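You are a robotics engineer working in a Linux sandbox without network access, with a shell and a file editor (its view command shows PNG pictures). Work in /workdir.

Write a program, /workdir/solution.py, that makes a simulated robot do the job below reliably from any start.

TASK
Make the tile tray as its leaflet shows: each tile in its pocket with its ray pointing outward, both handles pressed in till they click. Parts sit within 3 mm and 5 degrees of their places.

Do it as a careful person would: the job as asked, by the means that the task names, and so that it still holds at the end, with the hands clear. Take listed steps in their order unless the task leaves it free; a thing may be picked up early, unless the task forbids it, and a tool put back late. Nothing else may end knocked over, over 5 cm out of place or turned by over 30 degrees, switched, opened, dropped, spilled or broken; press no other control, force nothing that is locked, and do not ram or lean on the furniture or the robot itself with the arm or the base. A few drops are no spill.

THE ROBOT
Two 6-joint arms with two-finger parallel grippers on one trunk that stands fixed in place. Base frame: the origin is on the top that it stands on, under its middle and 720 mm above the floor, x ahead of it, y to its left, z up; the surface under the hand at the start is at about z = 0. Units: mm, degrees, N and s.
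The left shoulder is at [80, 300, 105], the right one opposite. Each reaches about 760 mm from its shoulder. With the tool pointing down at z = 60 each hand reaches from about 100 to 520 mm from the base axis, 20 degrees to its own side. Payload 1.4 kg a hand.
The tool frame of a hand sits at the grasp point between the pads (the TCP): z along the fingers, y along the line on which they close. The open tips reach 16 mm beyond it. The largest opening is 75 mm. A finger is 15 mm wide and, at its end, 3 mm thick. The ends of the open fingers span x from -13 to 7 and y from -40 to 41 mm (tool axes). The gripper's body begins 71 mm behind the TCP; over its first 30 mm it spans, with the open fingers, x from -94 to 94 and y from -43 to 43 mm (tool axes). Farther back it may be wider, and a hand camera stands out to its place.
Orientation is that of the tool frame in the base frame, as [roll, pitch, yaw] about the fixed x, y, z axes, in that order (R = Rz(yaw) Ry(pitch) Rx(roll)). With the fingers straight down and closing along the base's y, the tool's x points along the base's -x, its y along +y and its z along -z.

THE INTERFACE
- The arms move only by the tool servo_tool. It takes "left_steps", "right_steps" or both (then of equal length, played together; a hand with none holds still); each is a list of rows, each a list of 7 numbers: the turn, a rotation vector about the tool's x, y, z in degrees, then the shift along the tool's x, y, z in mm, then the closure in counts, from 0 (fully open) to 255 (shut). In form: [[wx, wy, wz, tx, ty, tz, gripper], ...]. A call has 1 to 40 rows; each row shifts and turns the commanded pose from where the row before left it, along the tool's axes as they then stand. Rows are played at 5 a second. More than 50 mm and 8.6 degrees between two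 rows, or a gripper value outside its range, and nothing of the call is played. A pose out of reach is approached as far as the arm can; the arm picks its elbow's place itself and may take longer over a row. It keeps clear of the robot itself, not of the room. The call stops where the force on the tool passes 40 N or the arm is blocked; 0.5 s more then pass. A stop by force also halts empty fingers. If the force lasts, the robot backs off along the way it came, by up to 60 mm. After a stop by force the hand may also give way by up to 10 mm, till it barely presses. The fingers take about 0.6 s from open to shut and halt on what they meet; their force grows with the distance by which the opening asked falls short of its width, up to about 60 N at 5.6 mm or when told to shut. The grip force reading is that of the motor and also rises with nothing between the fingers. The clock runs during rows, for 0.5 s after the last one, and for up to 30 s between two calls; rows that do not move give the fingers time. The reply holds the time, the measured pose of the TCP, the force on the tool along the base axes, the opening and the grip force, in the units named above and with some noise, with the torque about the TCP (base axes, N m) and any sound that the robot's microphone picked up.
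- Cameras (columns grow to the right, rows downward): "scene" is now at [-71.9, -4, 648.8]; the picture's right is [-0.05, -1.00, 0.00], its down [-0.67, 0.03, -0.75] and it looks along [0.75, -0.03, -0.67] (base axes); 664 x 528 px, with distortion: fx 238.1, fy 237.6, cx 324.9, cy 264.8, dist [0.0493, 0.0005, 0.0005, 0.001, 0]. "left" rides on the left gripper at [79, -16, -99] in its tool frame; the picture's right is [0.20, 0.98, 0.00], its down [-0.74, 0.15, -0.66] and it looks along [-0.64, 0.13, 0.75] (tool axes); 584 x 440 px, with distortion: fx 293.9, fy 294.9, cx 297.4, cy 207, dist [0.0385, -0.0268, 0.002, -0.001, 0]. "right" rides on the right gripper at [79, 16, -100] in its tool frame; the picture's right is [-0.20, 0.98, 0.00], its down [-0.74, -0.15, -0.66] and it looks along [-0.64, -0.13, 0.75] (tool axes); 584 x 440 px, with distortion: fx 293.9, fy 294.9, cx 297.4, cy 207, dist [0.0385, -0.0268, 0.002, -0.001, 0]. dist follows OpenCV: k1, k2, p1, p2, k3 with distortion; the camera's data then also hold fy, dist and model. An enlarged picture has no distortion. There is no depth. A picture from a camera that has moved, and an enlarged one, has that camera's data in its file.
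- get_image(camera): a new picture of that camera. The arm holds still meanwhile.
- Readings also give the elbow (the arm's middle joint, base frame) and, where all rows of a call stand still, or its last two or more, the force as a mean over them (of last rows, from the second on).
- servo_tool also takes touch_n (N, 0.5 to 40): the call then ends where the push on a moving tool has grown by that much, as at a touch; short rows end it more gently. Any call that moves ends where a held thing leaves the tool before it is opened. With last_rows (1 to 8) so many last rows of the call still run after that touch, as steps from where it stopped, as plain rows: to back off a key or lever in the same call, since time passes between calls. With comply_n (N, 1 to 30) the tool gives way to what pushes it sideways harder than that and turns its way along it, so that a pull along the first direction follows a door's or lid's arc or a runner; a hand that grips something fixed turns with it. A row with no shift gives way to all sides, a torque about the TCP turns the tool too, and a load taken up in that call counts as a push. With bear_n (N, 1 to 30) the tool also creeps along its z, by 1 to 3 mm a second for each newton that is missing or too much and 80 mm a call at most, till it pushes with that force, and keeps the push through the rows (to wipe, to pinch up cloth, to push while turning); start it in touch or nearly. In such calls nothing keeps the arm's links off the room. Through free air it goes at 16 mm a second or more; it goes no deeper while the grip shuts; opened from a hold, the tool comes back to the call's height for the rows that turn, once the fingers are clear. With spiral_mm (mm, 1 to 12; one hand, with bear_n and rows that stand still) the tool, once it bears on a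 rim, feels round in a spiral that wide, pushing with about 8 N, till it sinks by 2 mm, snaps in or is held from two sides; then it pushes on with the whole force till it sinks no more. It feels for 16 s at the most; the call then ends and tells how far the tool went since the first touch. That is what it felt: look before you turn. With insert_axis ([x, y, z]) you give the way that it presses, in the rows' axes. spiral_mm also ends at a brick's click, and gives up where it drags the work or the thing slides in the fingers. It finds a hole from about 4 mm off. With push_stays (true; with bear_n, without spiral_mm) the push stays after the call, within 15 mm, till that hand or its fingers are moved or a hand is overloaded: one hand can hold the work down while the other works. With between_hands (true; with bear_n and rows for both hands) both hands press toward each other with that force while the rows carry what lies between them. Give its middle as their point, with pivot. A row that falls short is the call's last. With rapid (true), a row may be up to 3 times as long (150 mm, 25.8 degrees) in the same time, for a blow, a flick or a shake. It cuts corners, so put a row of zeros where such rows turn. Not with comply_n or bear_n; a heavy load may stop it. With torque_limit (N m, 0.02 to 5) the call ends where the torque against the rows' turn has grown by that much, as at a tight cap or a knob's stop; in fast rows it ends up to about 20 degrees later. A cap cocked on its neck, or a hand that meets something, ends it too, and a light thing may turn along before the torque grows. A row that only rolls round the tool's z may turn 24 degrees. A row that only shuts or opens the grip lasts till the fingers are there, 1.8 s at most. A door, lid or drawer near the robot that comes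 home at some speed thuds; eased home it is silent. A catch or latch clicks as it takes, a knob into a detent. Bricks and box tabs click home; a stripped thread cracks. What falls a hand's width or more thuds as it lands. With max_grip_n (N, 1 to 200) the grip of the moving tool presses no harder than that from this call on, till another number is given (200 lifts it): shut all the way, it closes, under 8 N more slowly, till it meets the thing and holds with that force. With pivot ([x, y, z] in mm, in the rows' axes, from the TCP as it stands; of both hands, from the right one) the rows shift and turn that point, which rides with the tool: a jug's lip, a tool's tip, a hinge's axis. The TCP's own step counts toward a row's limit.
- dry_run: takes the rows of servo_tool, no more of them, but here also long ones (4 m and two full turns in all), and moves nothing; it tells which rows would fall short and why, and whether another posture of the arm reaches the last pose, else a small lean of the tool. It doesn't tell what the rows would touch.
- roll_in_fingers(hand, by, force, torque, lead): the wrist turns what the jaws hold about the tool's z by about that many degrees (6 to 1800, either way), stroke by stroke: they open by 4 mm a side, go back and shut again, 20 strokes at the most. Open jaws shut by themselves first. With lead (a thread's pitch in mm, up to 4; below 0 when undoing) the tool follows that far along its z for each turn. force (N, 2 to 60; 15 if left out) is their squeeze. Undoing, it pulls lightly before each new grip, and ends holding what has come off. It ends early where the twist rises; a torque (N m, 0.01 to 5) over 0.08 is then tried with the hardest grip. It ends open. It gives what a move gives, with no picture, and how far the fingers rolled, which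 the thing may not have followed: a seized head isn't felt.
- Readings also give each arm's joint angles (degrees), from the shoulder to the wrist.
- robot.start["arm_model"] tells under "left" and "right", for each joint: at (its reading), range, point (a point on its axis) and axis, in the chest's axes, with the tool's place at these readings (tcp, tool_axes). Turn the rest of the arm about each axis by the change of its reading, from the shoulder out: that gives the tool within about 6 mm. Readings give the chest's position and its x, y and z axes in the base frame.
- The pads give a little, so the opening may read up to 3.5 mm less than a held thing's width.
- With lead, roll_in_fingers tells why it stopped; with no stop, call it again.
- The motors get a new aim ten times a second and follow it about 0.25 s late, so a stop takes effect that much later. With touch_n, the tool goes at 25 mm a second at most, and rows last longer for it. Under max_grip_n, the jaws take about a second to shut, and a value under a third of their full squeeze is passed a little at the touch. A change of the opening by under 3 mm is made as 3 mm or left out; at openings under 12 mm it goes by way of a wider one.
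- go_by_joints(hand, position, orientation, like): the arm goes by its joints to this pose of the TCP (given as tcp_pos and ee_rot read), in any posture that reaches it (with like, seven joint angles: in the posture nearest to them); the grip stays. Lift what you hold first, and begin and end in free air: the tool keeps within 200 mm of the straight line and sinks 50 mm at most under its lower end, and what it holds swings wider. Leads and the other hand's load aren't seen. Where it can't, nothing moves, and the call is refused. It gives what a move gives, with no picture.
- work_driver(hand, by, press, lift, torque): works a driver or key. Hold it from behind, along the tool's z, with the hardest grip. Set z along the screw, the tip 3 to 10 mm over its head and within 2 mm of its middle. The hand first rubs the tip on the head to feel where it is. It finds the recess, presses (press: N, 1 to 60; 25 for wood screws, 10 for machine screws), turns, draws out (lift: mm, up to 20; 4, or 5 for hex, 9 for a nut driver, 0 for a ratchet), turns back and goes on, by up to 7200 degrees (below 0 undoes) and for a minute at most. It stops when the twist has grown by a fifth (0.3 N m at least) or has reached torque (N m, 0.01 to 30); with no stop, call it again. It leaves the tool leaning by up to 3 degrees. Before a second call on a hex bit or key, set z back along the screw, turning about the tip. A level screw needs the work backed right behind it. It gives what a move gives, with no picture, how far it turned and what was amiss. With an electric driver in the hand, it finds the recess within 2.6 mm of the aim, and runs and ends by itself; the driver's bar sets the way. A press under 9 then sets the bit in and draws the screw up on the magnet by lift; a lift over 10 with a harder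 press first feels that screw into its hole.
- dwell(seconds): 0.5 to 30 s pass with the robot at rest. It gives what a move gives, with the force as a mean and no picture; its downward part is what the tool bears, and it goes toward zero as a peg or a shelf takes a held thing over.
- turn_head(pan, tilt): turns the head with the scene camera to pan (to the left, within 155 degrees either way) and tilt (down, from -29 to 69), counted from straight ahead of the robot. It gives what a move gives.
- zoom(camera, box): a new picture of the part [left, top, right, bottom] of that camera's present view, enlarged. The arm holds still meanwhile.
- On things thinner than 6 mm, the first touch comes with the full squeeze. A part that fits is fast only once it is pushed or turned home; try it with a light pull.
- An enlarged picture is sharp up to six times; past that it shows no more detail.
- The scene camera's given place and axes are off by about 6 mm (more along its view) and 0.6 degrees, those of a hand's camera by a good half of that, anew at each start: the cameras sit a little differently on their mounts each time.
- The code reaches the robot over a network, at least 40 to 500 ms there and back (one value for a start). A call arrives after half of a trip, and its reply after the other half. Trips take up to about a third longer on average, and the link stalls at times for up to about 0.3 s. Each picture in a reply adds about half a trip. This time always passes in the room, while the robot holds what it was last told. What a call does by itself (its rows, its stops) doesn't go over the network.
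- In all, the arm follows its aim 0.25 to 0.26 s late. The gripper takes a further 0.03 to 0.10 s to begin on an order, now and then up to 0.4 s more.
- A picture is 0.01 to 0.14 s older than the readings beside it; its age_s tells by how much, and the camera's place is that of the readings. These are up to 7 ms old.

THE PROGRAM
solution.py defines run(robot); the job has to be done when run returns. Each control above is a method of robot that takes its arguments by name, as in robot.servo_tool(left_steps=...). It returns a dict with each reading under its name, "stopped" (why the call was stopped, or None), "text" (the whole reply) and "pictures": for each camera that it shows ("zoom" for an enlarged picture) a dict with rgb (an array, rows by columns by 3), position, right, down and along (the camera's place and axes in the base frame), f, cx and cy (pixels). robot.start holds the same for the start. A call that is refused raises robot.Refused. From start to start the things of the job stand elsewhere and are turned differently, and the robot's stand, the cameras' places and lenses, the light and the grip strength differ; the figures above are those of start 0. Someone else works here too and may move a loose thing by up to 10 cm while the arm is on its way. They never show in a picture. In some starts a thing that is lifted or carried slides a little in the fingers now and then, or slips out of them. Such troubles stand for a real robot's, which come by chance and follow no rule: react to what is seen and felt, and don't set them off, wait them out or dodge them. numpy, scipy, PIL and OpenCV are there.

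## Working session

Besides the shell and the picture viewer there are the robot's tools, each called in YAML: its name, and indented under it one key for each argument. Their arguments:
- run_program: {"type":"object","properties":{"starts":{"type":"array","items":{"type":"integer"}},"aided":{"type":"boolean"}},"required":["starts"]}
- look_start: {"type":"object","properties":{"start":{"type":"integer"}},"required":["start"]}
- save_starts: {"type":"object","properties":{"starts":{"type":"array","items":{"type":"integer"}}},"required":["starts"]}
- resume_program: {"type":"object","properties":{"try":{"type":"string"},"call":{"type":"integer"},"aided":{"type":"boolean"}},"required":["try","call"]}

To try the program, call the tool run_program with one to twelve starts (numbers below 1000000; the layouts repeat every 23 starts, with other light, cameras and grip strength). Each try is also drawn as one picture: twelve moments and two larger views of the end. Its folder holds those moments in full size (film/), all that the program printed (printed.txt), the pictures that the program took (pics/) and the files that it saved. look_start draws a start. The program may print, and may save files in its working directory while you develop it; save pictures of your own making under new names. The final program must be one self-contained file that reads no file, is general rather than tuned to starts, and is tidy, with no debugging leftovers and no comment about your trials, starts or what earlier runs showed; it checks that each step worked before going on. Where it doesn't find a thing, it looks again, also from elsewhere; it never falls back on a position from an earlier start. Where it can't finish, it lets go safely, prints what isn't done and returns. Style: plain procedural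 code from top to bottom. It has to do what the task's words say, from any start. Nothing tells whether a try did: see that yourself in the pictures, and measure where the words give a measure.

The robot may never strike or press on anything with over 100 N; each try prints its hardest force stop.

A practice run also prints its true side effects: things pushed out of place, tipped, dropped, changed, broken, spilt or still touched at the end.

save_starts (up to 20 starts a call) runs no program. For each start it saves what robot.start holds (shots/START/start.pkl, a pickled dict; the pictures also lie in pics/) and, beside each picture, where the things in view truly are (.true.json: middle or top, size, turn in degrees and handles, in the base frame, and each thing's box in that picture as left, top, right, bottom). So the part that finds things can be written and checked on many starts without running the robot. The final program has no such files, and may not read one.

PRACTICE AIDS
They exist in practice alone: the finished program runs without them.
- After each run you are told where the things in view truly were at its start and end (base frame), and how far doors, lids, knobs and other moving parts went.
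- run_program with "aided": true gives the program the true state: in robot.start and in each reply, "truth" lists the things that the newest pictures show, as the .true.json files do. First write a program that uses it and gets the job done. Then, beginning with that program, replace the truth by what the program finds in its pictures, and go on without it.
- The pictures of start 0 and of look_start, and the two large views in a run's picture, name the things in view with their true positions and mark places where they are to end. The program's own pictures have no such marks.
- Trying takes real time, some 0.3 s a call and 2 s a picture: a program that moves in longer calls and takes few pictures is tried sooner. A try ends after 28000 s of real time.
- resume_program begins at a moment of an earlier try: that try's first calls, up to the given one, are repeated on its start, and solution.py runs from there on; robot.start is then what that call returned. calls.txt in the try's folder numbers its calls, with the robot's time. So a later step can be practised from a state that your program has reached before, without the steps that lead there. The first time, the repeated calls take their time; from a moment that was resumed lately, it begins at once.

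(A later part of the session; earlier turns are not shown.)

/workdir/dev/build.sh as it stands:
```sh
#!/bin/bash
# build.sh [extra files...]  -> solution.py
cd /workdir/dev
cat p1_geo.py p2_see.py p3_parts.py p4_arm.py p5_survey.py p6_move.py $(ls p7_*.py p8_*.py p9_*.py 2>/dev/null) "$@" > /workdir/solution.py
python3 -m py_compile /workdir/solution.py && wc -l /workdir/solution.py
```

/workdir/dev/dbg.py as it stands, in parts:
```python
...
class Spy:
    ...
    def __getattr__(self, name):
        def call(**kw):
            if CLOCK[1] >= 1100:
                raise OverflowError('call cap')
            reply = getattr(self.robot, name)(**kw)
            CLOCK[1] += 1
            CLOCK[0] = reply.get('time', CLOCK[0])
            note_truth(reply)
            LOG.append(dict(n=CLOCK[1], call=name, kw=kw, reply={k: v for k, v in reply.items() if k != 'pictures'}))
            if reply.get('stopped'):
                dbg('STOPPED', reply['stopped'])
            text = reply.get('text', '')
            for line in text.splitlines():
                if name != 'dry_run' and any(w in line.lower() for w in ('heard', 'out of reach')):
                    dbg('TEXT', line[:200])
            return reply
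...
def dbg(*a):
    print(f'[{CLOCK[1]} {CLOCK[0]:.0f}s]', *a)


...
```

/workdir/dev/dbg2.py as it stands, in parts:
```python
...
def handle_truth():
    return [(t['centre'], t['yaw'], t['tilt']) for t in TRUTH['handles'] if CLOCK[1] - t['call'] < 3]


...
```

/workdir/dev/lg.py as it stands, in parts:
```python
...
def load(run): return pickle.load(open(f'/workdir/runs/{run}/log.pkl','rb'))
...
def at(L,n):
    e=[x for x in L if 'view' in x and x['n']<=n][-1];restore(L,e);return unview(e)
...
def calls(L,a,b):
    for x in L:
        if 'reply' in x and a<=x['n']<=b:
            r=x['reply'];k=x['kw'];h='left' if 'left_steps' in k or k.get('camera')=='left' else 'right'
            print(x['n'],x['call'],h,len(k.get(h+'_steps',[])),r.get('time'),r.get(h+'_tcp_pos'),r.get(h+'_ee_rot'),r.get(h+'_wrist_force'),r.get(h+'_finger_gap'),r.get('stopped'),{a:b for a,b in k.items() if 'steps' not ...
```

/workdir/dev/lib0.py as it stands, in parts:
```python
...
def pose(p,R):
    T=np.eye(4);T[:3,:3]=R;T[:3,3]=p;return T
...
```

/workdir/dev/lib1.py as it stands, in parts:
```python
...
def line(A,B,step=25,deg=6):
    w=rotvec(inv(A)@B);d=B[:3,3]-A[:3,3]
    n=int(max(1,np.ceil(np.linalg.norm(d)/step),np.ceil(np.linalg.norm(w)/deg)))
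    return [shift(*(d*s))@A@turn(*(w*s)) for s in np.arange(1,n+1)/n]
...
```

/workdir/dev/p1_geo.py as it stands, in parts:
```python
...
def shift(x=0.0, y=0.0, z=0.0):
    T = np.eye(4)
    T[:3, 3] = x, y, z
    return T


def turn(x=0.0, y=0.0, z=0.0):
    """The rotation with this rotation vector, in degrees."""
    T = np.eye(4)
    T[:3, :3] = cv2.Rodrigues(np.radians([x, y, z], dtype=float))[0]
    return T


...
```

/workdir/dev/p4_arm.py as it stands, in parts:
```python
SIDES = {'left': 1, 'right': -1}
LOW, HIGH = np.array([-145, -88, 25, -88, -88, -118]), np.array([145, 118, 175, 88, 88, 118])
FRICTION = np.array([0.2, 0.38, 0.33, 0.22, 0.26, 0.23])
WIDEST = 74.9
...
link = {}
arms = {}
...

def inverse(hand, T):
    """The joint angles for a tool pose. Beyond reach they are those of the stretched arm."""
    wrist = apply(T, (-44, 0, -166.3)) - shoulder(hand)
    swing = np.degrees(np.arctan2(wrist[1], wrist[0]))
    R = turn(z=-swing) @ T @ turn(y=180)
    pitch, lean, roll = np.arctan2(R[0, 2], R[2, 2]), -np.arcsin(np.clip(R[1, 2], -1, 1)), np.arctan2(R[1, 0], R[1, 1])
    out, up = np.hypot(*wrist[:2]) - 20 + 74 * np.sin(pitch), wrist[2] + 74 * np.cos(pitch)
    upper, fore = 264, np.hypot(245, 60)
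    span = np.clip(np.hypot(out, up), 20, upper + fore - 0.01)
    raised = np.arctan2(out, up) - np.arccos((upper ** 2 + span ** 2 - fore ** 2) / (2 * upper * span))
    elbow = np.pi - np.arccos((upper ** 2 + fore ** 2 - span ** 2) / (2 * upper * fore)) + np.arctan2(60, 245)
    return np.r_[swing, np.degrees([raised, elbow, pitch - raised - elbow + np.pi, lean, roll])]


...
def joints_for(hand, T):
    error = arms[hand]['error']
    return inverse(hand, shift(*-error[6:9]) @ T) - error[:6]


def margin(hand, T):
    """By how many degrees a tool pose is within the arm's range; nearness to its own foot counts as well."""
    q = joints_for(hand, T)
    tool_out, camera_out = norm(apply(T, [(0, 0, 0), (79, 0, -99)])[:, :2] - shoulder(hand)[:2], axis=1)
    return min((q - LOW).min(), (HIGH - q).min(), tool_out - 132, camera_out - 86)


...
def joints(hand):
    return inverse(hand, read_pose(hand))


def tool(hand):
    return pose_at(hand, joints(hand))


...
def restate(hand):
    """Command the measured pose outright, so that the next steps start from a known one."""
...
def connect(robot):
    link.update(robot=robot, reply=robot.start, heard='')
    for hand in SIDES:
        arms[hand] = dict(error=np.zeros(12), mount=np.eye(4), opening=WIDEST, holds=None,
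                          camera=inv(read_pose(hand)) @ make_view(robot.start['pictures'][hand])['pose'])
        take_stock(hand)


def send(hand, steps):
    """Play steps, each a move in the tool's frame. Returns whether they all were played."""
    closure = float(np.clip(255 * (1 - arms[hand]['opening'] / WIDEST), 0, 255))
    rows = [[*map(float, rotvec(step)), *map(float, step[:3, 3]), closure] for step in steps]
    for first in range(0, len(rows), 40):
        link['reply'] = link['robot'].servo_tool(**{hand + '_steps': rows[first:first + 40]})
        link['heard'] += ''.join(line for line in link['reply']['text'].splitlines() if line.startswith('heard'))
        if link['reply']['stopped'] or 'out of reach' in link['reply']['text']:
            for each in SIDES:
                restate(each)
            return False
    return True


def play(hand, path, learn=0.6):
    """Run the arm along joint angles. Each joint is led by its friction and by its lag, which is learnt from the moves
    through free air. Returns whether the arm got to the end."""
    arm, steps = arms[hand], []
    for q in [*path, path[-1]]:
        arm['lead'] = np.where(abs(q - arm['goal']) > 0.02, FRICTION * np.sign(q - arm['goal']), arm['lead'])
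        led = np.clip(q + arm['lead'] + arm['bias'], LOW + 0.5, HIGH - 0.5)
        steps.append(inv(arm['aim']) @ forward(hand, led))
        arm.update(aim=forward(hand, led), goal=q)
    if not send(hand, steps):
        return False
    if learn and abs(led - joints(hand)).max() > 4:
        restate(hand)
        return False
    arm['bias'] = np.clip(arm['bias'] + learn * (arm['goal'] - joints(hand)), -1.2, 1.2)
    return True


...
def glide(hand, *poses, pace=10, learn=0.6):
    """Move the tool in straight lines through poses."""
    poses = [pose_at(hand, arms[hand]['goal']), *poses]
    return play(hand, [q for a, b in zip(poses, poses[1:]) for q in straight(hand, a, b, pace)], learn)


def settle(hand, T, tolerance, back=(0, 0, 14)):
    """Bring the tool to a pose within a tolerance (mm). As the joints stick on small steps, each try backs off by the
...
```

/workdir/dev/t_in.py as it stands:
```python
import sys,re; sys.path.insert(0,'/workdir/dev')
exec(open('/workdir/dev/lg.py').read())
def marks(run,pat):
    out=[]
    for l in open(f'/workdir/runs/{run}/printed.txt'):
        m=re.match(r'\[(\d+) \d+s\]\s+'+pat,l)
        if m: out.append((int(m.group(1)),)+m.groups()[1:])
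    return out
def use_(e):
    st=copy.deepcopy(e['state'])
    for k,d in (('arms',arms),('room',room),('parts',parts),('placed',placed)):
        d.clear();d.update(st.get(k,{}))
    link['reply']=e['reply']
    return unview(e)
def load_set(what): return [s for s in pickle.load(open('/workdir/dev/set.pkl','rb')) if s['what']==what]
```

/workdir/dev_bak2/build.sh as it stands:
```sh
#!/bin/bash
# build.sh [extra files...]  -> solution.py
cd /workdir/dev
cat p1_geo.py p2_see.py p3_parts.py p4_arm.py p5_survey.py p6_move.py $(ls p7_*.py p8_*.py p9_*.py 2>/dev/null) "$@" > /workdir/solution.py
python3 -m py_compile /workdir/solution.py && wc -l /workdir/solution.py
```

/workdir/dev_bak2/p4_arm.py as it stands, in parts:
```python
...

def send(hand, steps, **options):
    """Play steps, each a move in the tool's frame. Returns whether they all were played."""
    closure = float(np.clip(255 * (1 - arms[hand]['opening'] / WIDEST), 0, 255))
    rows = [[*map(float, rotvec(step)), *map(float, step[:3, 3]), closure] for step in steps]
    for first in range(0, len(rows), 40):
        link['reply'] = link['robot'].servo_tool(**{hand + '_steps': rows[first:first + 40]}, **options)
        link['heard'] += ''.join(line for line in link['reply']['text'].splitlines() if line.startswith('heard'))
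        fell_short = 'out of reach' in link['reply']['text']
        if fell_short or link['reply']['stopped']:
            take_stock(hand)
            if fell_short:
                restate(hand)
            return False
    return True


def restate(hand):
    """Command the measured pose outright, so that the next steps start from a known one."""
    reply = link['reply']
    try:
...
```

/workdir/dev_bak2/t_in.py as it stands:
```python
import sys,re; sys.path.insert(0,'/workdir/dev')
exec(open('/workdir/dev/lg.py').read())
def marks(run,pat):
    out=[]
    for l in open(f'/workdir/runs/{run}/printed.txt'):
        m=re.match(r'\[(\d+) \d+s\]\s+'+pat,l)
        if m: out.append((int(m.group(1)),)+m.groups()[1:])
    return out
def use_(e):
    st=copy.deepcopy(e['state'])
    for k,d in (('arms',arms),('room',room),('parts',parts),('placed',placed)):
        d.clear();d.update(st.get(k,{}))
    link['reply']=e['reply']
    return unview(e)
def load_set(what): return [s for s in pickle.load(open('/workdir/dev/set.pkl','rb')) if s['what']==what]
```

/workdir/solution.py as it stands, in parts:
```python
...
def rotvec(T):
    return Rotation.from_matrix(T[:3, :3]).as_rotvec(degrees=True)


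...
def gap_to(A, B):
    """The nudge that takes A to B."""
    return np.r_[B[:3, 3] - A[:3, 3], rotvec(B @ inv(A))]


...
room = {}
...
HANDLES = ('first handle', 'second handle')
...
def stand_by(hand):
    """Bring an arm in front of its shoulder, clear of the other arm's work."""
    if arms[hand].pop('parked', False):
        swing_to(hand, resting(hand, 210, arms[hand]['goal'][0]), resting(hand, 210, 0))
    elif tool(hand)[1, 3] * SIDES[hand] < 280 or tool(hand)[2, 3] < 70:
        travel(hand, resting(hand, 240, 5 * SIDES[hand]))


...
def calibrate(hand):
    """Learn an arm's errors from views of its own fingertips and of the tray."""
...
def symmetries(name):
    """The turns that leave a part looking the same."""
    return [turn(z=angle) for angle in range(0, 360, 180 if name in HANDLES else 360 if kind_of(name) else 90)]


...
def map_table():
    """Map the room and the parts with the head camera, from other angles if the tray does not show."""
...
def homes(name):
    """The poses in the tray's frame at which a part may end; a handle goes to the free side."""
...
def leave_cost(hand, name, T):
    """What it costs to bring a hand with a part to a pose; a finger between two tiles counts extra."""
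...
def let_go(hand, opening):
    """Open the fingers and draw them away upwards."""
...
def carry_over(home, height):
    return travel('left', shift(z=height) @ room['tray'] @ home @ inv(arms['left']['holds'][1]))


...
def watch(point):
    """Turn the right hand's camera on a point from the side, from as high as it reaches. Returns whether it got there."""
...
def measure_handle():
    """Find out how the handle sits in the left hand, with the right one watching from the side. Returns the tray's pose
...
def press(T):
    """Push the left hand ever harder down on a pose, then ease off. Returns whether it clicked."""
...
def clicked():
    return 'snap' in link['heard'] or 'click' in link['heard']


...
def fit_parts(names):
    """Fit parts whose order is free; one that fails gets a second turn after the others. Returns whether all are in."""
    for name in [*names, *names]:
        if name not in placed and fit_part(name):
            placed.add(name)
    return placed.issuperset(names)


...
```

```bash
cd /workdir/dev; cat > /tmp/d.py <<'E'
exec(open('/workdir/dev/t_in.py').read())
for run,n in (('019_start10',222),('019_start8',173),('019_start6',205)):
    L=load(run);at(L,n)
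    print(run,'goal',arms['left']['goal'],'joints',joints('left'),'bias',arms['left']['bias'],'aim',inverse('left',arms['left']['aim']), arms['left']['error'])
    calls(L,n-5,n+1)
    print(link['reply']['left_joint angles'])
E
python3 /tmp/d.py
```

```text
019_start10 goal [ -74.86   61.4    29.31   84.2     8.54 -113.34] joints [ -74.82   63.51   25.61   87.02    8.47 -113.39] bias [-0.16 -1.2   1.02 -0.5   0.21  0.08] aim [ -75.2    60.86   28.44   85.18    8.97 -113.52] [-0.28 -0.43  2.32 -0.78  0.77  0.63  4.95  8.71  7.8  -0.06  0.18 -0.12]
217 zoom right 0 None None None None None None {}
218 zoom right 0 None None None None None None {}
219 servo_tool right 7 339.1 [306.0, -331.2, 128.4] [179.8, 1.4, 176.1] [-0.5, 0.8, -0.7] 75.0 None {}
220 servo_tool left 32 346.2 [262.5, -197.5, 46.5] [-179.3, -8.8, -8.0] [-0.1, 2.4, 0.1] 75.0 None {}
221 servo_tool left 3 347.4 [261.9, -197.9, 55.8] [179.8, -9.3, -7.9] [-0.5, 0.2, -1.0] 75.0 None {}
222 zoom left 0 None None None None None None {}
223 go_by_joints right 0 348.7 [306.2, -331.7, 128.7] [179.8, 1.4, 176.0] [-1.1, 0.2, -0.7] 75.0 None {'hand': 'left', 'position': [261.9, -197.9, 55.8], 'orientation': [179.8, -9.3, -7.9], 'like': [74.8, 63.6, 0.0, 25.5, 87.1, 98.4, -113.4]}
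[74.8, 63.6, 0.0, 25.5, 87.1, 98.4, -113.4]
019_start8 goal [-62.5   55.95  36.09  74.37  15.98  51.38] joints [-62.68  56.96  35.56  74.66  16.02  51.32] bias [ 0.12 -0.34 -0.11 -0.27  0.11 -0.07] aim [-62.69  55.84  36.    74.05  16.37  51.5 ] [-0.17 -0.06  1.07  0.58  0.14  1.46  1.   -3.42  4.54  0.17 -0.05 -0.28]
168 zoom left 0 None None None None None None {}
169 servo_tool left 6 285.5 [319.4, -152.7, 45.1] [-179.1, 20.6, 171.2] [1.2, -2.5, 1.0] 69.9 None {}
170 servo_tool left 7 287.4 [318.9, -153.4, 49.1] [-178.8, 21.1, 170.9] [0.5, 0.2, -0.9] 69.9 None {}
171 servo_tool left 5 289.0 [318.8, -156.8, 38.7] [-178.5, 21.3, 170.9] [2.0, -2.6, 0.3] 69.9 None {}
172 servo_tool left 2 289.9 [317.8, -154.7, 34.1] [-179.0, 21.0, 170.6] [-0.8, 0.9, -0.2] 69.9 None {}
173 servo_tool left 1 291.4 [318.6, -156.3, 39.4] [-178.7, 21.4, 170.7] [0.1, -1.6, -0.6] 46.8 None {}
174 go_by_joints right 0 292.2 [316.2, -317.2, 132.5] [179.9, -2.0, 172.5] [0.8, -0.5, -0.9] 75.0 None {'hand': 'left', 'position': [318.6, -156.3, 39.4], 'orientation': [-178.7, 21.4, 170.7], 'like': [61.9, 56.6, 0.0, 39.9, 69.0, 106.0, 50.4]}
[62.7, 57.2, 0.0, 35.1, 75.0, 106.0, 51.3]
019_start6 goal [ -1.9   -6.69 122.93  73.86   0.11  -0.59] joints [ -1.7   -7.09 123.33  73.86   0.12  -0.69] bias [-0.28  0.07  0.06 -0.13  0.15  0.09] aim [ -2.25  -7.26 122.94  73.92   0.53  -0.33] [ -0.79  -0.3   -1.06  -0.34   0.49   1.76   1.46 -11.53  -3.43   0.27  -0.33  -0.22]
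200 servo_tool left 4 327.4 [208.0, 296.5, 83.5] [180.0, -10.1, 177.6] [-0.3, -0.5, -1.0] 50.9 None {}
201 zoom left 0 None None None None None None {}
202 zoom left 0 None None None None None None {}
203 servo_tool right 9 330.4 [211.2, -176.6, 81.6] [178.1, 0.9, -144.6] [0.8, 0.8, 0.2] 74.9 None {}
204 zoom right 0 None None None None None None {}
205 zoom right 0 None None None None None None {}
206 servo_tool right 9 335.1 [301.7, -308.0, 131.0] [178.5, 0.9, 175.8] [-1.9, 0.1, -1.1] 74.9 None {}
[1.7, -7.1, 0.0, 123.3, 73.9, 90.1, -0.7]
```

```bash
cd /workdir; for s in 4 5 7 9 11; do echo == $s; grep -v "^ *$" runs/019_start$s/printed.txt | grep -E "FAIL|UNLOAD|STOP|NOT IN|SEARCH|out of reach|ot in place|False|None|RESTATE|PRESS|survey|TRAY|failed" | cut -c1-170; done
```

```text
== 4
[8 18s] survey 11 missing []
[395 718s] NOT IN PLACE orange [ 0.7  0.2  1.9 -0.1  6.6 -0.5] truth (array([ 0. ,  0. , -0.4]), 0.0, 0)
[405 718s] NOT IN PLACE white [ 1.4  0.4 -1.   3.   3.6  1. ] truth (array([ 0. ,  0. , -0.4]), 0.0, 0)
[407 718s] NOT IN PLACE red [ 1.  -0.5 -0.3 -1.8  2.7 -0.6] truth (array([ 0. , -1. , -0.4]), 0.0, 0)
[491 873s] PRESS True [-0.7 -1.1 -0.1 -0.1 -0.2 -0.3] [1.1, 0.1, 10.4] [([309.0, 345.0, 36.0], -90.0, 1), ([399.0, 26.0, 6.0], -148.0, 90)]
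[497 881s]   examine right second handle None
[497 881s] SEARCH second handle [ 408.9 -184.5   31.3]
[509 907s] SEARCH done True
[542 986s]   measure None slid [0. 0. 0. 0. 0. 0.] at None true [([309.0, 345.0, 36.0], -89.0, 0), ([314.0, 146.0, 65.0], -90.0, 1)] [310.0, 247.0, 17.0]
[542 986s]   line_up False
[542 986s] UNLOAD left second handle 11.2
[595 1084s] PRESS True [ 0.7  0.2 -0.2 -0.3 -0.2 -0.1] [2.9, 0.2, 8.0] [([309.0, 345.0, 36.0], -89.0, 0), ([310.0, 149.0, 36.0], -89.0, 0)]
[602 1094s] NOT IN PLACE yellow [-3.2  2.4  3.3  0.2  0.1  0.2] truth (array([-1. ,  0. , -0.4]), -90.0, 0)
[606 1094s] NOT IN PLACE orange [ 0.7 -0.1  2.4  0.1  6.7 -0.3] truth (array([ 0. , -1. , -0.4]), 0.0, 0)
[610 1094s] NOT IN PLACE pink [-3.8  2.9  5.7  1.1  0.8  0.4] truth (array([-1. ,  0. , -0.4]), 0.0, 0)
[616 1094s] NOT IN PLACE white [ 1.1  0.4 -1.1  3.6  3.4  1.2] truth (array([ 0. ,  0. , -0.4]), 0.0, 0)
[618 1094s] NOT IN PLACE red [-1.   1.   2.3 -2.4  2.7 -0.5] truth (array([ 0. , -1. , -0.4]), 0.0, 0)
[643 1136s] NOT IN PLACE red [-0.1 -1.9  4.2 -1.1  1.3 -0.4] truth (array([ 0. , -1. , -0.4]), 0.0, 0)
[646 1145s] TAKE FAILED red 74.5
[651 1148s] NOT IN PLACE red [ 0.1  3.3  3.  -0.7  1.  -0.3] truth (array([ 0. , -1. , -0.4]), 0.0, 0)
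[659 1171s]   move_in failed [ 0.2  0.3  4.7 -0.3 -0.6 -0.1]
[660 1173s] TAKE FAILED red 53.7
== 5
[8 16s] survey 11 missing []
[405 590s] NOT IN PLACE teal [-1.8 -0.7  3.3  1.   0.4  0.3] truth (array([ 0. ,  1. , -0.4]), 0.0, 0)
[409 590s] NOT IN PLACE white [ 1.3 -0.1 -0.6  4.3  4.3  0.6] truth (array([ 0. ,  0. , -0.4]), 0.0, 0)
[411 590s] NOT IN PLACE red [-0.1  0.6  3.3  1.3  1.7 -0. ] truth (array([ 0. , -1. , -0.4]), 0.0, 0)
[480 690s] PRESS True [-0.8 -0.5  0.8 -0.5  0.1 -0.2] [1.3, 1.2, 9.5] [([426.0, 139.0, 16.0], 175.0, 90), ([309.0, 245.0, 36.0], -90.0, 1)]
[574 826s] PRESS True [ 0.6  0.3  0.5 -0.3 -0.2  0.1] [2.8, -2.3, 10.4] [([310.0, 49.0, 36.0], -90.0, 0), ([309.0, 245.0, 36.0], -90.0, 0)]
[583 836s] NOT IN PLACE blue [-2.3  2.3  3.   0.4  0.5  0.2] truth (array([-1. ,  1. , -0.4]), 0.0, 0)
[595 836s] NOT IN PLACE white [0.8 0.7 0.4 3.5 3.6 0.5] truth (array([ 0. ,  0. , -0.4]), 0.0, 0)
[597 836s] NOT IN PLACE red [-0.3  1.5  5.3  1.9  2.9 -0.3] truth (array([ 0. , -1. , -0.4]), 0.0, 0)
== 7
[8 17s] survey 11 missing []
[379 636s] NOT IN PLACE red [-1.1  2.5  3.   0.5  1.8 -0.7] truth (array([-1. ,  1. , -0.4]), 0.0, 0)
[401 645s] NOT IN PLACE white [ 0.7 -0.8 -0.2  2.2  3.1  0.4] truth (array([ 0. ,  0. , -0.4]), 0.0, 0)
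[496 790s] PRESS True [-1.   0.1  0.1 -0.5 -0.7 -0.2] [2.3, -0.1, 17.0] [([429.0, 203.0, 16.0], 177.0, 90), ([311.0, 345.0, 36.0], -90.0, 0)]
[524 841s]   examine right second handle None
[524 841s] TAKE FAILED second handle 74.5
[528 850s]   examine left second handle None
[528 850s] SEARCH second handle [209.4  -5.    8.5]
[530 853s] SEARCH done True
[593 952s] PRESS True [-0.4 -0.9 -0.2 -0.6 -0.8 -0.1] [1.4, 0.1, 14.5] [([311.0, 149.0, 36.0], -90.0, 0), ([311.0, 345.0, 36.0], -90.0, 0)]
[604 962s] NOT IN PLACE orange [ 0.9  0.7  2.5 -0.   5.8 -0.3] truth (array([ 0. ,  1. , -0.4]), 0.0, 0)
[614 962s] NOT IN PLACE white [ 1.3 -0.7  0.2  1.8  3.7  0.2] truth (array([ 0. ,  0. , -0.4]), 0.0, 0)
[616 962s] NOT IN PLACE red [ 0.1  0.9  1.1 -1.7  3.3 -0.8] truth (array([-1. ,  1. , -0.4]), 0.0, 0)
== 9
[8 16s] survey 11 missing []
[416 585s] NOT IN PLACE red [-0.6  1.2  1.7 -0.2  1.3 -0.4] truth (array([-1. ,  0. , -0.4]), 0.0, 0)
[421 591s] NOT IN PLACE red [-2.   1.5  3.7  1.5  1.  -0.2] truth (array([-1. ,  0. , -0.4]), 0.0, 0)
[523 738s] PRESS True [-0.9  0.9 -0.2  0.2 -0.   0.9] [1.4, 1.2, 10.4] [([452.0, 189.0, 16.0], -156.0, 90), ([311.0, 246.0, 36.0], -91.0, 0)]
[585 834s]   measure None slid [ 0.  0.  0. -0. -0. -0.] at None true [([311.0, 50.0, 47.0], 90.0, 0), ([311.0, 246.0, 36.0], -91.0, 0)] [311.0, 148.0, 17.0]
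[585 834s]   line_up False
[585 834s] UNLOAD left second handle 11.1
[674 972s]   line_up False
[674 972s] UNLOAD left second handle 11.1
[742 1081s]   line_up False
[742 1081s] UNLOAD left second handle 11.1
[839 1232s]   line_up False
[839 1232s] UNLOAD left second handle 11.1
[902 1320s] PRESS True [ 1.6  0.1  0.1 -0.5 -0.4  0. ] [1.2, -1.8, 11.6] [([311.0, 50.0, 36.0], 90.0, 0), ([311.0, 246.0, 36.0], -91.0, 0)]
[911 1330s] NOT IN PLACE blue [-2.6  4.1  4.2  0.2  0.4  0. ] truth (array([ 0. ,  1. , -0.4]), 0.0, 0)
[913 1330s] NOT IN PLACE orange [-0.3  0.2  3.2  1.3  0.9 -0.1] truth (array([ 0. , -1. , -0.4]), 0.0, 0)
[923 1330s] NOT IN PLACE white [ 1.8 -0.1 -2.4  3.   2.3  0.6] truth (array([ 0. ,  0. , -0.4]), 0.0, 0)
[930 1337s] NOT IN PLACE blue [ 3.9  0.4  6.7 -1.  -1.  -0. ] truth (array([ 0. ,  1. , -0.4]), 0.0, 0)
[933 1344s] TAKE FAILED blue 75.0
[938 1348s] NOT IN PLACE blue [-1.   3.5  2.4  0.8  0.6  0.1] truth (array([ 0. ,  1. , -0.4]), 0.0, 0)
[950 1371s]   move_in failed [-0.4 -0.1  5.6  0.1 -0.2  0.1]
[951 1372s] TAKE FAILED blue 54.0
== 11
[8 16s] survey 11 missing []
[410 603s] NOT IN PLACE orange [ 0.9  1.   1.7 -0.   4.6 -0. ] truth (array([ 0. ,  0. , -0.4]), 0.0, 0)
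[420 603s] NOT IN PLACE white [-0.   0.1 -0.3  2.   3.3  0.7] truth (array([-1. ,  0. , -0.4]), 0.0, 0)
[422 603s] NOT IN PLACE red [ 1.2 -0.5 -0.8 -2.4  2.7 -0.7] truth (array([ 0. , -1. , -0.4]), 0.0, 0)
[534 769s]   line_up False
[534 769s] UNLOAD left first handle 11.2
[593 861s] PRESS True [-0.3 -0.7 -0.1 -0.3 -0.6 -0.3] [2.2, 0.9, 16.5] [([311.0, 346.0, 36.0], -90.0, 0), ([429.0, 41.0, 6.0], 68.0, 90)]
[652 958s] PRESS True [-0.2 -0.2  0.2 -0.3 -0.3 -0. ] [2.8, 0.6, 12.0] [([311.0, 346.0, 36.0], -90.0, 0), ([310.0, 150.0, 36.0], -90.0, 0)]
[663 968s] NOT IN PLACE orange [ 1.3  0.9  2.3  0.1  6.  -0.1] truth (array([ 0. ,  0. , -0.4]), 0.0, 0)
[667 968s] NOT IN PLACE pink [-2.1  2.   3.7 -0.2  0.3 -0.3] truth (array([-1. ,  0. , -0.4]), 0.0, 0)
[673 968s] NOT IN PLACE white [-0.1  0.  -0.3  2.3  3.4  0.7] truth (array([-1. ,  0. , -0.4]), 0.0, 0)
[675 968s] NOT IN PLACE red [ 1.3 -0.2  0.3 -2.2  3.1 -0.7] truth (array([ 0. , -1. , -0.4]), 0.0, 0)
[685 980s] NOT IN PLACE pink [-2.4  1.4  3.9 -0.3  0.4 -0.4] truth (array([-1. ,  0. , -0.4]), 0.0, 0)
[699 1010s]   move_in failed [-0.6  1.4  6.1  0.4 -0.1 -0.1]
[700 1011s] TAKE FAILED pink 59.8
[710 1019s] NOT IN PLACE white [-2.1 -0.1  3.2 -2.   0.8 -0.5] truth (array([-1. ,  0. , -0.4]), 0.0, 0)
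[713 1029s] TAKE FAILED white 74.9
```

```bash
cd /workdir; grep -v "^ *$" runs/019_start9/printed.txt | awk -F'[][ ]' '$2>=545 && $2<=905' | grep -v best_handle | cut -c1-235 | sed -E 's/\(\[311.0, 246.0, 36.0\], -91.0, 0\)//; s/\[311.0, 14[0-9].0, 17.0\]//' | head -70
```

```text
[548 779s]   let go; lag [-0.9 -1.9  3.4 -0.1  0.1 -0.1]
[555 792s]   examine right second handle [-0.5 -1.  -1.1  0.3  2.2]
[555 792s] plan second handle [212.3 -51.    6.8] yaw -160 tilt 92 ('right', 'hand over', 0.0, 40, array([ 16.5, -12.5,   0. ]), 3)
[558 796s]   examine right second handle [ 0.1 -2.2 -1.2  0.5 -1.3]
[562 803s]   grip True 12.0 [ 0.4  1.  -0.1  0.   0.1 -0.4]
[569 812s]   offer [ 3.7 -6.8  1.3 -0.5  1.5  2. ]
[573 818s]   grip True 11.2 [ 0.5  1.9  0.  -0.2  0.1 -0.1]
[575 822s]   hand_over True
[581 832s]   measure [-0.7  0.3  0.   0.   0.1 -0.2] slid [ 2.4  0.4 -3.6  0.1  0.2  0.3] at [   0.4 -100.9   41.7   -0.9   -0.6    0.4] true [([311.0, 47.0, 66.0], 91.0, 1), ] 
[585 834s]   measure None slid [ 0.  0.  0. -0. -0. -0.] at None true [([311.0, 50.0, 47.0], 90.0, 0), ] 
[585 834s]   line_up False
[585 834s] UNLOAD left second handle 11.1
[590 846s]   let go; lag [ 0.4 -0.5  0.5 -0.1  0.1 -0. ]
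[597 857s]   examine right second handle [ 1.1 -1.   1.   0.3  1.7]
[597 857s] plan second handle [221.6 -54.2   6.6] yaw 9 tilt 92 ('right', 'hand over', 0.2, 40, array([ 16.5, -12.5,   0. ]), 2)
[600 863s]   examine right second handle [-0.1 -1.  -1.2 -0.2 -0.8]
[603 867s]   grip True 12.1 [ 0.1 -0.9  0.3  0.3 -0.  -0.2]
[610 876s]   offer [ 4.2 -7.3 -0.2 -0.4  1.5  2.2]
[614 883s]   grip True 11.2 [ 0.4  2.1 -0.5 -0.7 -0.1  0. ]
[616 886s]   hand_over True
[622 896s]   measure [-0.2  0.5 -0.5  0.3  0.  -0.2] slid [ 2.2  0.5 -4.2  0.1  0.2  0.1] at [   0.1 -100.9   42.3   -0.8   -0.3    0.1] true [([311.0, 47.0, 67.0], 90.0, 1), ] 
[628 902s]   measure [-0.6  0.3  0.9 -0.3  0.7 -0.7] slid [-1.1 -0.1 -2.3 -0.2  1.2 -0.3] at [  1.6 -97.9  23.2   0.6   0.3   0.7] true [([311.0, 50.0, 48.0], 90.0, 0), ] 
[639 919s]   measure [-0.3  1.2 -0.3 -0.   0.  -0.5] slid [-0.   0.1  1.3 -0.3 -0.7 -0.1] at [ -1.3 -98.3  21.1   0.3   0.4  -0.1] true [([308.0, 50.0, 45.0], 89.0, 0), ] 
[650 935s]   measure [-0.4  0.7 -0.3  0.1  0.2 -0.4] slid [ 1.7  0.   0.9  0.5 -0.   0.1] at [ -2.3 -95.3  21.   -0.6   0.   -0.2] true [([309.0, 53.0, 45.0], 90.0, 0), ] 
[661 951s]   measure [-0.3  0.5 -0.3  0.1  0.1 -0.4] slid [-0.5 -0.1 -0.6  0.3 -0.2 -0.1] at [ -1.8 -97.6  21.7   0.2  -0.1   0. ] true [([309.0, 51.0, 46.0], 90.0, 1), ] 
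[672 968s]   measure [-0.7  0.5  0.   0.1  0.1 -0.2] slid [ 0.1  0.1 -0.3  0.  -0.2 -0. ] at [ -0.9 -97.3  23.6  -0.1  -0.1  -0.2] true [([310.0, 51.0, 48.0], 90.0, 1), ] 
[674 972s]   line_up False
[674 972s] UNLOAD left second handle 11.1
[679 983s]   let go; lag [-1.  -1.   0.3 -0.1  0.3 -0.2]
[686 993s]   examine right second handle [-0.7 -0.1 -1.2 -0.  -1.5]
[686 993s] plan second handle [219.7 -54.2   6.7] yaw -174 tilt 88 ('right', 'hand over', 0.0, 40, array([ 16.5, -12.5,   0. ]), 2)
[689 996s]   examine right second handle [-1.  -0.  -1.8 -0.2 -1.4]
[693 1002s]   grip True 12.0 [ 0.1  0.6  0.1 -0.1 -0.1 -0.2]
[700 1011s]   offer [ 2.5 -6.6  0.2 -0.7  1.3  2.1]
[704 1018s]   grip True 11.2 [-0.3  1.7 -1.1 -0.4  0.1  0.1]
[706 1022s]   hand_over True
[712 1031s]   measure [-0.1 -0.2  0.5 -0.   0.7 -0.6] slid [ 2.1 -0.2 -4.2  0.1  1.2  0.4] at [ -0.6 -99.2  41.9  -0.7   0.    0.5] true [([310.0, 48.0, 66.0], 90.0, 1), ] 
[723 1048s]   measure [-0.5  0.3  0.7 -0.1  0.6 -0.6] slid [ 0.3  0.  -0.8  0.4 -0.3  0.1] at [ -1.  -97.4  22.9  -0.2   0.1   0. ] true [([310.0, 51.0, 47.0], 90.0, 1), ] 
[734 1064s]   measure [-0.3  0.8  1.1 -0.5  0.9 -0.7] slid [-0.4  0.1 -1.3  0.1  0.8 -0.5] at [ -1.1 -98.2  22.2   0.2   0.7   0.5] true [([310.0, 51.0, 46.0], 90.0, 1), ] 
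[742 1081s]   line_up False
[742 1081s] UNLOAD left second handle 11.1
[747 1092s]   let go; lag [-1.5 -1.4  2.3 -0.6  0.1 -0.4]
[754 1102s]   examine right second handle [ 0.3 -1.8  0.5 -0.   1.1]
[754 1102s] plan second handle [220.2 -56.9   6.2] yaw 8 tilt 91 ('right', 'hand over', 0.1, 40, array([ 16.5, -12.5,   0. ]), 1)
[757 1107s]   examine right second handle [ 0.4 -1.7 -1.  -0.2 -1.2]
[760 1111s]   grip True 12.1 [ 0.2  0.6 -0.3  0.  -0.1 -0.1]
[767 1120s]   offer [ 4.  -6.6  0.1 -0.7  1.5  2.1]
[772 1129s]   grip True 11.1 [-1.9  1.3 -0.2 -0.5 -0.2 -0. ]
[774 1133s]   hand_over True
[780 1142s]   measure [-0.4  0.  -0.1  0.1  0.4 -0.4] slid [ 2.6  0.2 -4.2 -0.2  0.7  0.2] at [ -1.3 -97.3  41.7  -0.3  -0.1   0.4] true [([309.0, 50.0, 66.0], 91.0, 0), ] 
[791 1158s]   measure [-1.   0.4  0.1  0.   0.1 -0.3] slid [-1.1  0.3  0.2  0.  -0.6 -0.4] at [  1.  -96.7  21.7  -0.1  -0.1   0.2] true [([310.0, 51.0, 46.0], 90.0, 0), ] 
[798 1167s]   measure [-0.4  0.7 -0.3 -0.   0.1 -0.4] slid [-0.1 -0.3  0.1 -0.4  0.2  0. ] at [ -0.3 -98.7  22.    0.2   0.    0.1] true [([309.0, 49.0, 46.0], 90.0, 0), ] 
[809 1183s]   measure [-0.3  1.6 -0.6 -0.1 -0.  -0.6] slid [ 1.3  0.1 -1.2  0.1  0.2 -0.2] at [ -2.4 -98.4  24.1   0.1   0.5   0.3] true [([308.0, 51.0, 47.0], 90.0, 0), ] 
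[820 1199s]   measure [-0.3  1.4 -0.5 -0.   0.1 -0.5] slid [-0.  -0.   0.4  0.5 -0.  -0. ] at [ -1.9 -95.9  21.8  -0.4   0.2   0. ] true [([309.0, 53.0, 45.0], 90.0, 0), ] 
[831 1216s]   measure [-0.6  0.3 -0.   0.1  0.2 -0.4] slid [-0.1  0.1  0.5  0.5 -0.1  0.1] at [ -1.4 -94.7  20.8  -0.3   0.1  -0.1] true [([309.0, 53.0, 45.0], 90.0, 1), ] 
[839 1232s]   line_up False
[839 1232s] UNLOAD left second handle 11.1
[844 1242s]   let go; lag [-1.2 -1.1  0.1 -0.3 -0.   0. ]
[851 1252s]   examine right second handle [-0.1 -0.3 -1.8  0.5  1.2]
[851 1252s] plan second handle [220.7 -54.5   6.9] yaw -172 tilt 91 ('right', 'hand over', 0.0, 40, array([ 16.5, -12.5,   0. ]), 2)
[854 1256s]   examine right second handle [ 0.5 -1.6 -1.4  0.5 -0.9]
[857 1260s]   grip True 12.1 [-0.8  1.8 -0.5 -0.3 -0.1 -0.2]
[864 1269s]   offer [ 3.7 -7.2  0.1  0.1  1.   2.1]
[870 1280s]   grip True 11.2 [ 0.3  2.   0.  -0.4  0.2  0.2]
[872 1284s]   hand_over True
[878 1293s]   measure [-0.4  0.4 -0.5  0.1  0.  -0.2] slid [ 1.8  0.3 -3.4  0.1  0.5  0.3] at [  1.4 -99.6  42.9  -0.5  -0.5  -0.2] true [([312.0, 48.0, 67.0], 90.0, 1), ] 
[885 1301s]   measure [-0.4  0.2  0.4 -0.1  0.4 -0.6] slid [-1.1 -0.2 -0.6 -0.1  0.5 -0.5] at [  1.1 -97.7  21.7   0.4   0.    0.7] true [([310.0, 50.0, 46.0], 90.0, 0), ] 
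[892 1310s]   measure [-0.3  1.2 -0.3 -0.   0.  -0.5] slid [ 0.2  0.4  0.  -0.1 -0.  -0.1] at [ -0.7 -98.4  23.6   0.2   0.2  -0.1] true [([309.0, 50.0, 48.0], 90.0, 0), ] 
[896 1313s]   measure [-0.6  1.3 -0.4 -0.1 -0.  -0.4] slid [ 0.4 -0.1 -0.1 -0.1 -0.3  0.1] at [ -0.2 -98.3  22.9  -0.2  -0.2  -0.3] true [([309.0, 50.0, 47.0], 90.0, 1), ] 
[896 1313s]   line_up True
```

```bash
cd /workdir/dev; cat > /tmp/e.py <<'E'
exec(open('/workdir/dev/t_in.py').read())
run,a,b=sys.argv[1],int(sys.argv[2]),int(sys.argv[3])
L=load(run);at(L,a)
aim=arms['left']['aim'].copy();q0=arms['left']['goal'].copy()
print('goal',q0,'bias',arms['left']['bias'])
for x in L:
    if 'view' in x and a<x['n']<=b and x['view'].get('hand')=='right': print('   view: goal',x['state']['arms']['left']['goal']-q0,'bias',x['state']['arms']['left']['bias'])
    if 'reply' in x and a<x['n']<=b and x['call']=='servo_tool' and 'left_steps' in x['kw']:
        link['reply']=x['reply'];qs=[]
        for r in x['kw']['left_steps']:
            aim=aim@(shift(*r[3:6])@turn(*r[:3]));qs.append(inverse('left',aim))
        print(x['n'],len(qs),'runup',qs[-5]-qs[-1] if len(qs)>4 else '','cmd',qs[-1]-q0,'got',joints('left')-q0,'diff',joints('left')-qs[-1],x['reply']['left_wrist_force'])
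E
python3 /tmp/e.py 019_start9 628 661
```

```text
goal [-40.16  25.18  87.41  70.21  -2.31  41.26] bias [ 0.03  0.48 -1.11  0.58  0.26 -0.12]
629 7 runup [ 1.6  -1.96 -3.21  3.46 -1.72  1.66] cmd [-0.24 -0.32  0.87 -1.01  0.24 -1.03] got [ 0.07 -1.23  1.81 -1.41 -0.31 -0.59] diff [ 0.32 -0.91  0.94 -0.4  -0.55  0.44] [0.9, -0.3, -0.2]
630 7 runup [ 1.6  -1.96 -3.21  3.46 -1.72  1.66] cmd [-0.37 -0.28  0.78 -0.98  0.26 -1.11] got [-0.27 -0.9   1.71 -1.58 -0.09 -0.76] diff [ 0.1  -0.62  0.93 -0.6  -0.35  0.35] [-0.2, 0.6, 0.2]
631 7 runup [ 1.6  -1.96 -3.21  3.46 -1.72  1.66] cmd [-0.25 -0.45  0.78 -0.85  0.15 -1.07] got [-0.32 -1.25  1.45 -1.41 -0.13 -0.39] diff [-0.07 -0.8   0.67 -0.56 -0.28  0.68] [-0.3, 0.0, 0.2]
632 7 runup [ 1.6  -1.96 -3.21  3.46 -1.72  1.66] cmd [-0.13 -0.42  0.88 -0.83  0.08 -1.22] got [ 0.03 -1.03  1.45 -1.32 -0.38 -0.75] diff [ 0.16 -0.61  0.57 -0.48 -0.45  0.47] [0.5, -0.5, -0.1]
633 7 runup [ 1.6  -1.96 -3.21  3.46 -1.72  1.66] cmd [-0.17 -0.48  0.96 -0.85  0.12 -1.19] got [ 0.02 -1.3   1.89 -1.35 -0.23 -0.65] diff [ 0.2  -0.83  0.93 -0.5  -0.35  0.54] [-0.2, -0.1, 0.4]
634 7 runup [ 1.6  -1.96 -3.21  3.46 -1.72  1.66] cmd [-0.21 -0.43  0.87 -0.86  0.1  -1.21] got [-0.01 -1.44  2.04 -1.72 -0.18 -0.8 ] diff [ 0.2  -1.01  1.17 -0.86 -0.28  0.41] [-0.3, -0.5, -0.5]
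635 7 runup [ 1.6  -1.96 -3.21  3.46 -1.72  1.66] cmd [-0.24 -0.33  0.78 -0.72  0.06 -1.16] got [ 0.05 -1.45  1.98 -1.55 -0.53 -0.86] diff [ 0.29 -1.12  1.2  -0.83 -0.59  0.3 ] [-0.1, 0.1, -0.4]
636 7 runup [ 1.6  -1.96 -3.21  3.46 -1.72  1.66] cmd [-0.29 -0.22  0.78 -0.65  0.16 -1.09] got [-0.11 -0.9   1.79 -1.36 -0.35 -0.73] diff [ 0.18 -0.68  1.01 -0.72 -0.51  0.36] [0.3, 0.3, 0.7]
   view: goal [-0.08 -1.18  1.65 -1.37 -0.28 -0.69] bias [ 0.    0.47 -1.2   0.94  0.21 -0.16]
640 7 runup [ 1.6  -1.96 -3.21  3.46 -1.72  1.66] cmd [-0.16 -0.4   0.96 -0.78  0.16 -1.13] got [ 0.1  -1.23  2.13 -1.46 -0.14 -0.64] diff [ 0.27 -0.83  1.17 -0.68 -0.3   0.49] [-0.2, 0.0, 1.5]
641 7 runup [ 1.6  -1.96 -3.21  3.46 -1.72  1.66] cmd [-0.22 -0.42  0.96 -0.8   0.03 -1.21] got [-0.13 -1.31  2.06 -1.57 -0.45 -0.59] diff [ 0.09 -0.89  1.1  -0.77 -0.48  0.62] [0.9, -0.1, 0.2]
642 7 runup [ 1.6  -1.96 -3.21  3.46 -1.72  1.66] cmd [-0.12 -0.38  0.96 -0.76  0.11 -1.3 ] got [-0.06 -1.33  1.82 -1.25 -0.23 -0.56] diff [ 0.06 -0.95  0.86 -0.5  -0.35  0.73] [0.5, -0.2, -0.3]
643 7 runup [ 1.6  -1.96 -3.21  3.46 -1.72  1.66] cmd [-0.07 -0.34  0.97 -0.88  0.08 -1.39] got [-0.09 -1.31  1.97 -1.49 -0.16 -0.83] diff [-0.02 -0.97  1.   -0.62 -0.24  0.55] [0.4, -0.2, 0.0]
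644 7 runup [ 1.6  -1.96 -3.21  3.46 -1.72  1.66] cmd [-0.02 -0.32  0.96 -0.88  0.02 -1.35] got [ 0.21 -1.39  2.1  -1.51 -0.58 -0.83] diff [ 0.23 -1.07  1.14 -0.64 -0.6   0.52] [-0.3, -0.3, 0.8]
645 7 runup [ 1.6  -1.96 -3.21  3.46 -1.72  1.66] cmd [-0.09 -0.26  0.96 -0.87  0.13 -1.31] got [ 0.18 -1.42  2.4  -1.64 -0.57 -0.91] diff [ 0.27 -1.16  1.44 -0.77 -0.7   0.4 ] [0.0, -0.1, 0.1]
646 7 runup [ 1.6  -1.96 -3.21  3.46 -1.72  1.66] cmd [-0.15 -0.2   0.96 -0.82  0.23 -1.24] got [-0.05 -0.85  1.75 -1.17 -0.12 -0.69] diff [ 0.1  -0.66  0.79 -0.36 -0.35  0.55] [-0.9, 0.8, -0.2]
647 7 runup [ 1.6  -1.96 -3.21  3.46 -1.72  1.66] cmd [-0.11 -0.36  0.99 -0.94  0.16 -1.26] got [ 0.25 -1.44  2.4  -1.71 -0.36 -0.98] diff [ 0.37 -1.08  1.41 -0.76 -0.52  0.28] [-1.5, 1.7, -0.8]
   view: goal [ 0.04 -1.25  1.83 -1.5  -0.31 -0.74] bias [-0.04  0.59 -1.2   0.86  0.23 -0.2 ]
651 7 runup [ 1.6  -1.96 -3.23  3.46 -1.72  1.66] cmd [-0.29  0.59 -0.43  0.22  0.59 -0.9 ] got [-0.36 -0.35  0.64 -0.34  0.29 -0.1 ] diff [-0.07 -0.94  1.07 -0.56 -0.3   0.8 ] [0.6, -0.2, 0.5]
652 7 runup [ 1.6  -1.96 -3.23  3.46 -1.72  1.66] cmd [-0.04  0.56 -0.43  0.15  0.44 -1.2 ] got [ 0.17 -0.41  0.85 -0.6   0.03 -0.62] diff [ 0.21 -0.97  1.29 -0.75 -0.41  0.57] [-0.1, 0.0, 0.5]
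653 7 runup [ 1.6  -1.96 -3.23  3.46 -1.72  1.66] cmd [-0.17  0.58 -0.43  0.26  0.49 -1.1 ] got [-0.16 -0.52  0.99 -0.7  -0.06 -0.39] diff [ 0.01 -1.1   1.43 -0.96 -0.55  0.72] [0.9, 0.5, 1.0]
654 7 runup [ 1.6  -1.96 -3.23  3.46 -1.72  1.66] cmd [-0.12  0.65 -0.43  0.4   0.57 -1.15] got [-0.2   0.07  0.25  0.09  0.21 -0.67] diff [-0.08 -0.58  0.68 -0.31 -0.36  0.47] [-1.1, 1.1, -0.3]
655 7 runup [ 1.6  -1.96 -3.23  3.46 -1.72  1.66] cmd [-0.06  0.47 -0.36  0.2   0.53 -1.06] got [ 0.13 -0.56  0.96 -0.63  0.09 -0.67] diff [ 0.18 -1.03  1.32 -0.82 -0.43  0.39] [0.9, -0.2, 0.3]
656 7 runup [ 1.6  -1.96 -3.23  3.46 -1.72  1.66] cmd [-0.13  0.54 -0.43  0.28  0.53 -0.98] got [ 0.06 -0.4   0.69 -0.52  0.09 -0.51] diff [ 0.19 -0.94  1.12 -0.79 -0.44  0.48] [2.2, -1.0, 0.6]
657 7 runup [ 1.6  -1.96 -3.23  3.46 -1.72  1.66] cmd [-0.17  0.55 -0.43  0.32  0.54 -0.97] got [ 0.18 -0.51  0.91 -0.46 -0.18 -0.64] diff [ 0.36 -1.06  1.34 -0.78 -0.72  0.33] [0.3, -0.3, -0.2]
658 7 runup [ 1.6  -1.96 -3.23  3.46 -1.72  1.66] cmd [-0.26  0.6  -0.43  0.33  0.65 -0.9 ] got [-0.37 -0.42  0.91 -0.54  0.44 -0.18] diff [-0.1  -1.02  1.34 -0.87 -0.21  0.72] [0.7, -0.1, 0.6]
   view: goal [-0.05 -0.38  0.44 -0.42  0.11 -0.47] bias [ 0.11  0.62 -1.2   1.02  0.15 -0.31]
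```

```bash
cd /workdir/dev; python3 - <<'E'
def sub(f,a,b):
    s=open(f).read(); assert s.count(a)==1,(f,a,s.count(a)); open(f,'w').write(s.replace(a,b))
def swap(f,a,b,new):
    s=open(f).read(); i=s.index(a); j=s.index(b,i+1) if b else len(s); open(f,'w').write(s[:i]+new+s[j:])
sub('p4_arm.py','[-145, -88, 25,','[-145, -88, 2,')
sub('p4_arm.py','''def inverse(hand, T):
    """The joint angles for a tool pose. Beyond reach they are those of the stretched arm."""''','''def inverse(hand, T, longest=516):
    """The joint angles for a tool pose, which is drawn in if it takes more than the longest span from shoulder to wrist."""''')
sub('p4_arm.py','20, upper + fore - 0.01)','20, longest)')
sub('p4_arm.py','@ T) - error[:6]','@ T, 511) - error[:6]')
sub('p4_arm.py','''range; nearness to its own foot counts as well."""''','''range; a stretched elbow and nearness to the foot count too."""''')
sub('p4_arm.py','(HIGH - q).min(), tool_out','(HIGH - q).min(), q[2] + arms[hand][\'error\'][2] - 33, tool_out')
sub('p4_arm.py','-1.2, 1.2)','-2, 2)')
swap('p4_arm.py','def send','def play','''def send(hand, steps, **options):
    """Play steps, each a move in the tool's frame. Returns whether they all were played."""
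    closure = float(np.clip(255 * (1 - arms[hand]['opening'] / WIDEST), 0, 255))
    rows = [[*map(float, rotvec(step)), *map(float, step[:3, 3]), closure] for step in steps]
    for first in range(0, len(rows), 40):
        try:
            reply = link['reply'] = link['robot'].servo_tool(**{hand + '_steps': rows[first:first + 40]}, **options)
            link['heard'] += ''.join(line for line in reply['text'].splitlines() if line.startswith('heard'))
            played = not reply['stopped'] and 'out of reach' not in reply['text']
        except link['robot'].Refused:
            played = False
        if not played:
            for each in SIDES:
                restate(each)
            return False
    return True


''')
sub('dbg.py','''            reply = getattr(self.robot, name)(**kw)
''','''            try:
                reply = getattr(self.robot, name)(**kw)
            except self.Refused as e:
                dbg('REFUSED', name, e)
                raise
''')
E
python3 -c "import numpy as np;print(264+np.hypot(245,60))"
cat > x5.py <<'E'


OFFSETS = [(2.0, 0.5), (-1.0, -2.8), (-2.5, 1.5), (0.5, 3.0), (3, 0), (0, 0)]


def press_handle(name):
    in_hand = arms['left']['holds'][1]
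    home = min((home @ same for home in homes(name) for same in symmetries(name)),
               key=lambda home: leave_cost('left', name, room['tray'] @ home @ inv(in_hand)) - home[1, 3] / 200)
    stand_by('right')
    if not (carry_over(home, 26) and watch((room['tray'] @ home)[:3, 3])):
        return False
    for k in range(5):
        off = OFFSETS[(k + 2 * len(placed) + int(room['tray'][1, 3] / 50)) % 6]
        for _ in range(2):
            tray = measure_handle()
            if tray is None:
                return False
            T = tray @ home @ inv(arms['left']['holds'][1])
            settle('left', shift(*off, 11) @ T, 1.0)
        measure_handle()
        link['heard'] = ''
        robot = link['robot']
        before = tool('left')
        axis = [float(v) for v in -tool('left')[2, :3]]
        r = link['reply'] = robot.servo_tool(left_steps=[[0, 0, 0, 0, 0, 0, 255]] * 2, bear_n=25, spiral_mm=5, insert_axis=axis)
        dbg('SPIRAL', off, r['stopped'], gap_to(T, before), gap_to(T, tool('left')), r['left_wrist_force'], handle_truth())
        print([l for l in r['text'].splitlines() if not l.startswith(('left_', 'right_', 'chest', 'head ', 'truth'))][:6])
        link['heard'] += ''.join(line for line in r['text'].splitlines() if line.startswith('heard'))
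        r = link['reply'] = robot.dwell(seconds=1)
        dbg('after', gap_to(T, tool('left')), r['left_wrist_force'])
        restate('left')
        dbg('restated', gap_to(T, tool('left')), link['reply']['left_wrist_force'], link['reply']['text'][:100])
        if clicked() or tool('left')[2, 3] < T[2, 3] + 5 and press(T):
            let_go('left', 34)
            return True
        if not glide('left', shift(z=18) @ T, pace=5, learn=0):
            return False
    return False


def run(robot):
    connect(robot)
    map_table()
    for hand in SIDES:
        calibrate(hand)
    fit_parts(HANDLES)
E
./build.sh x5.py dbg.py dbg2.py; sed -i 's/CLOCK\[1\] >= 1100/CLOCK[1] >= 330/' ../solution.py
```

```text
516.2399651125888
1895 /workdir/solution.py
```

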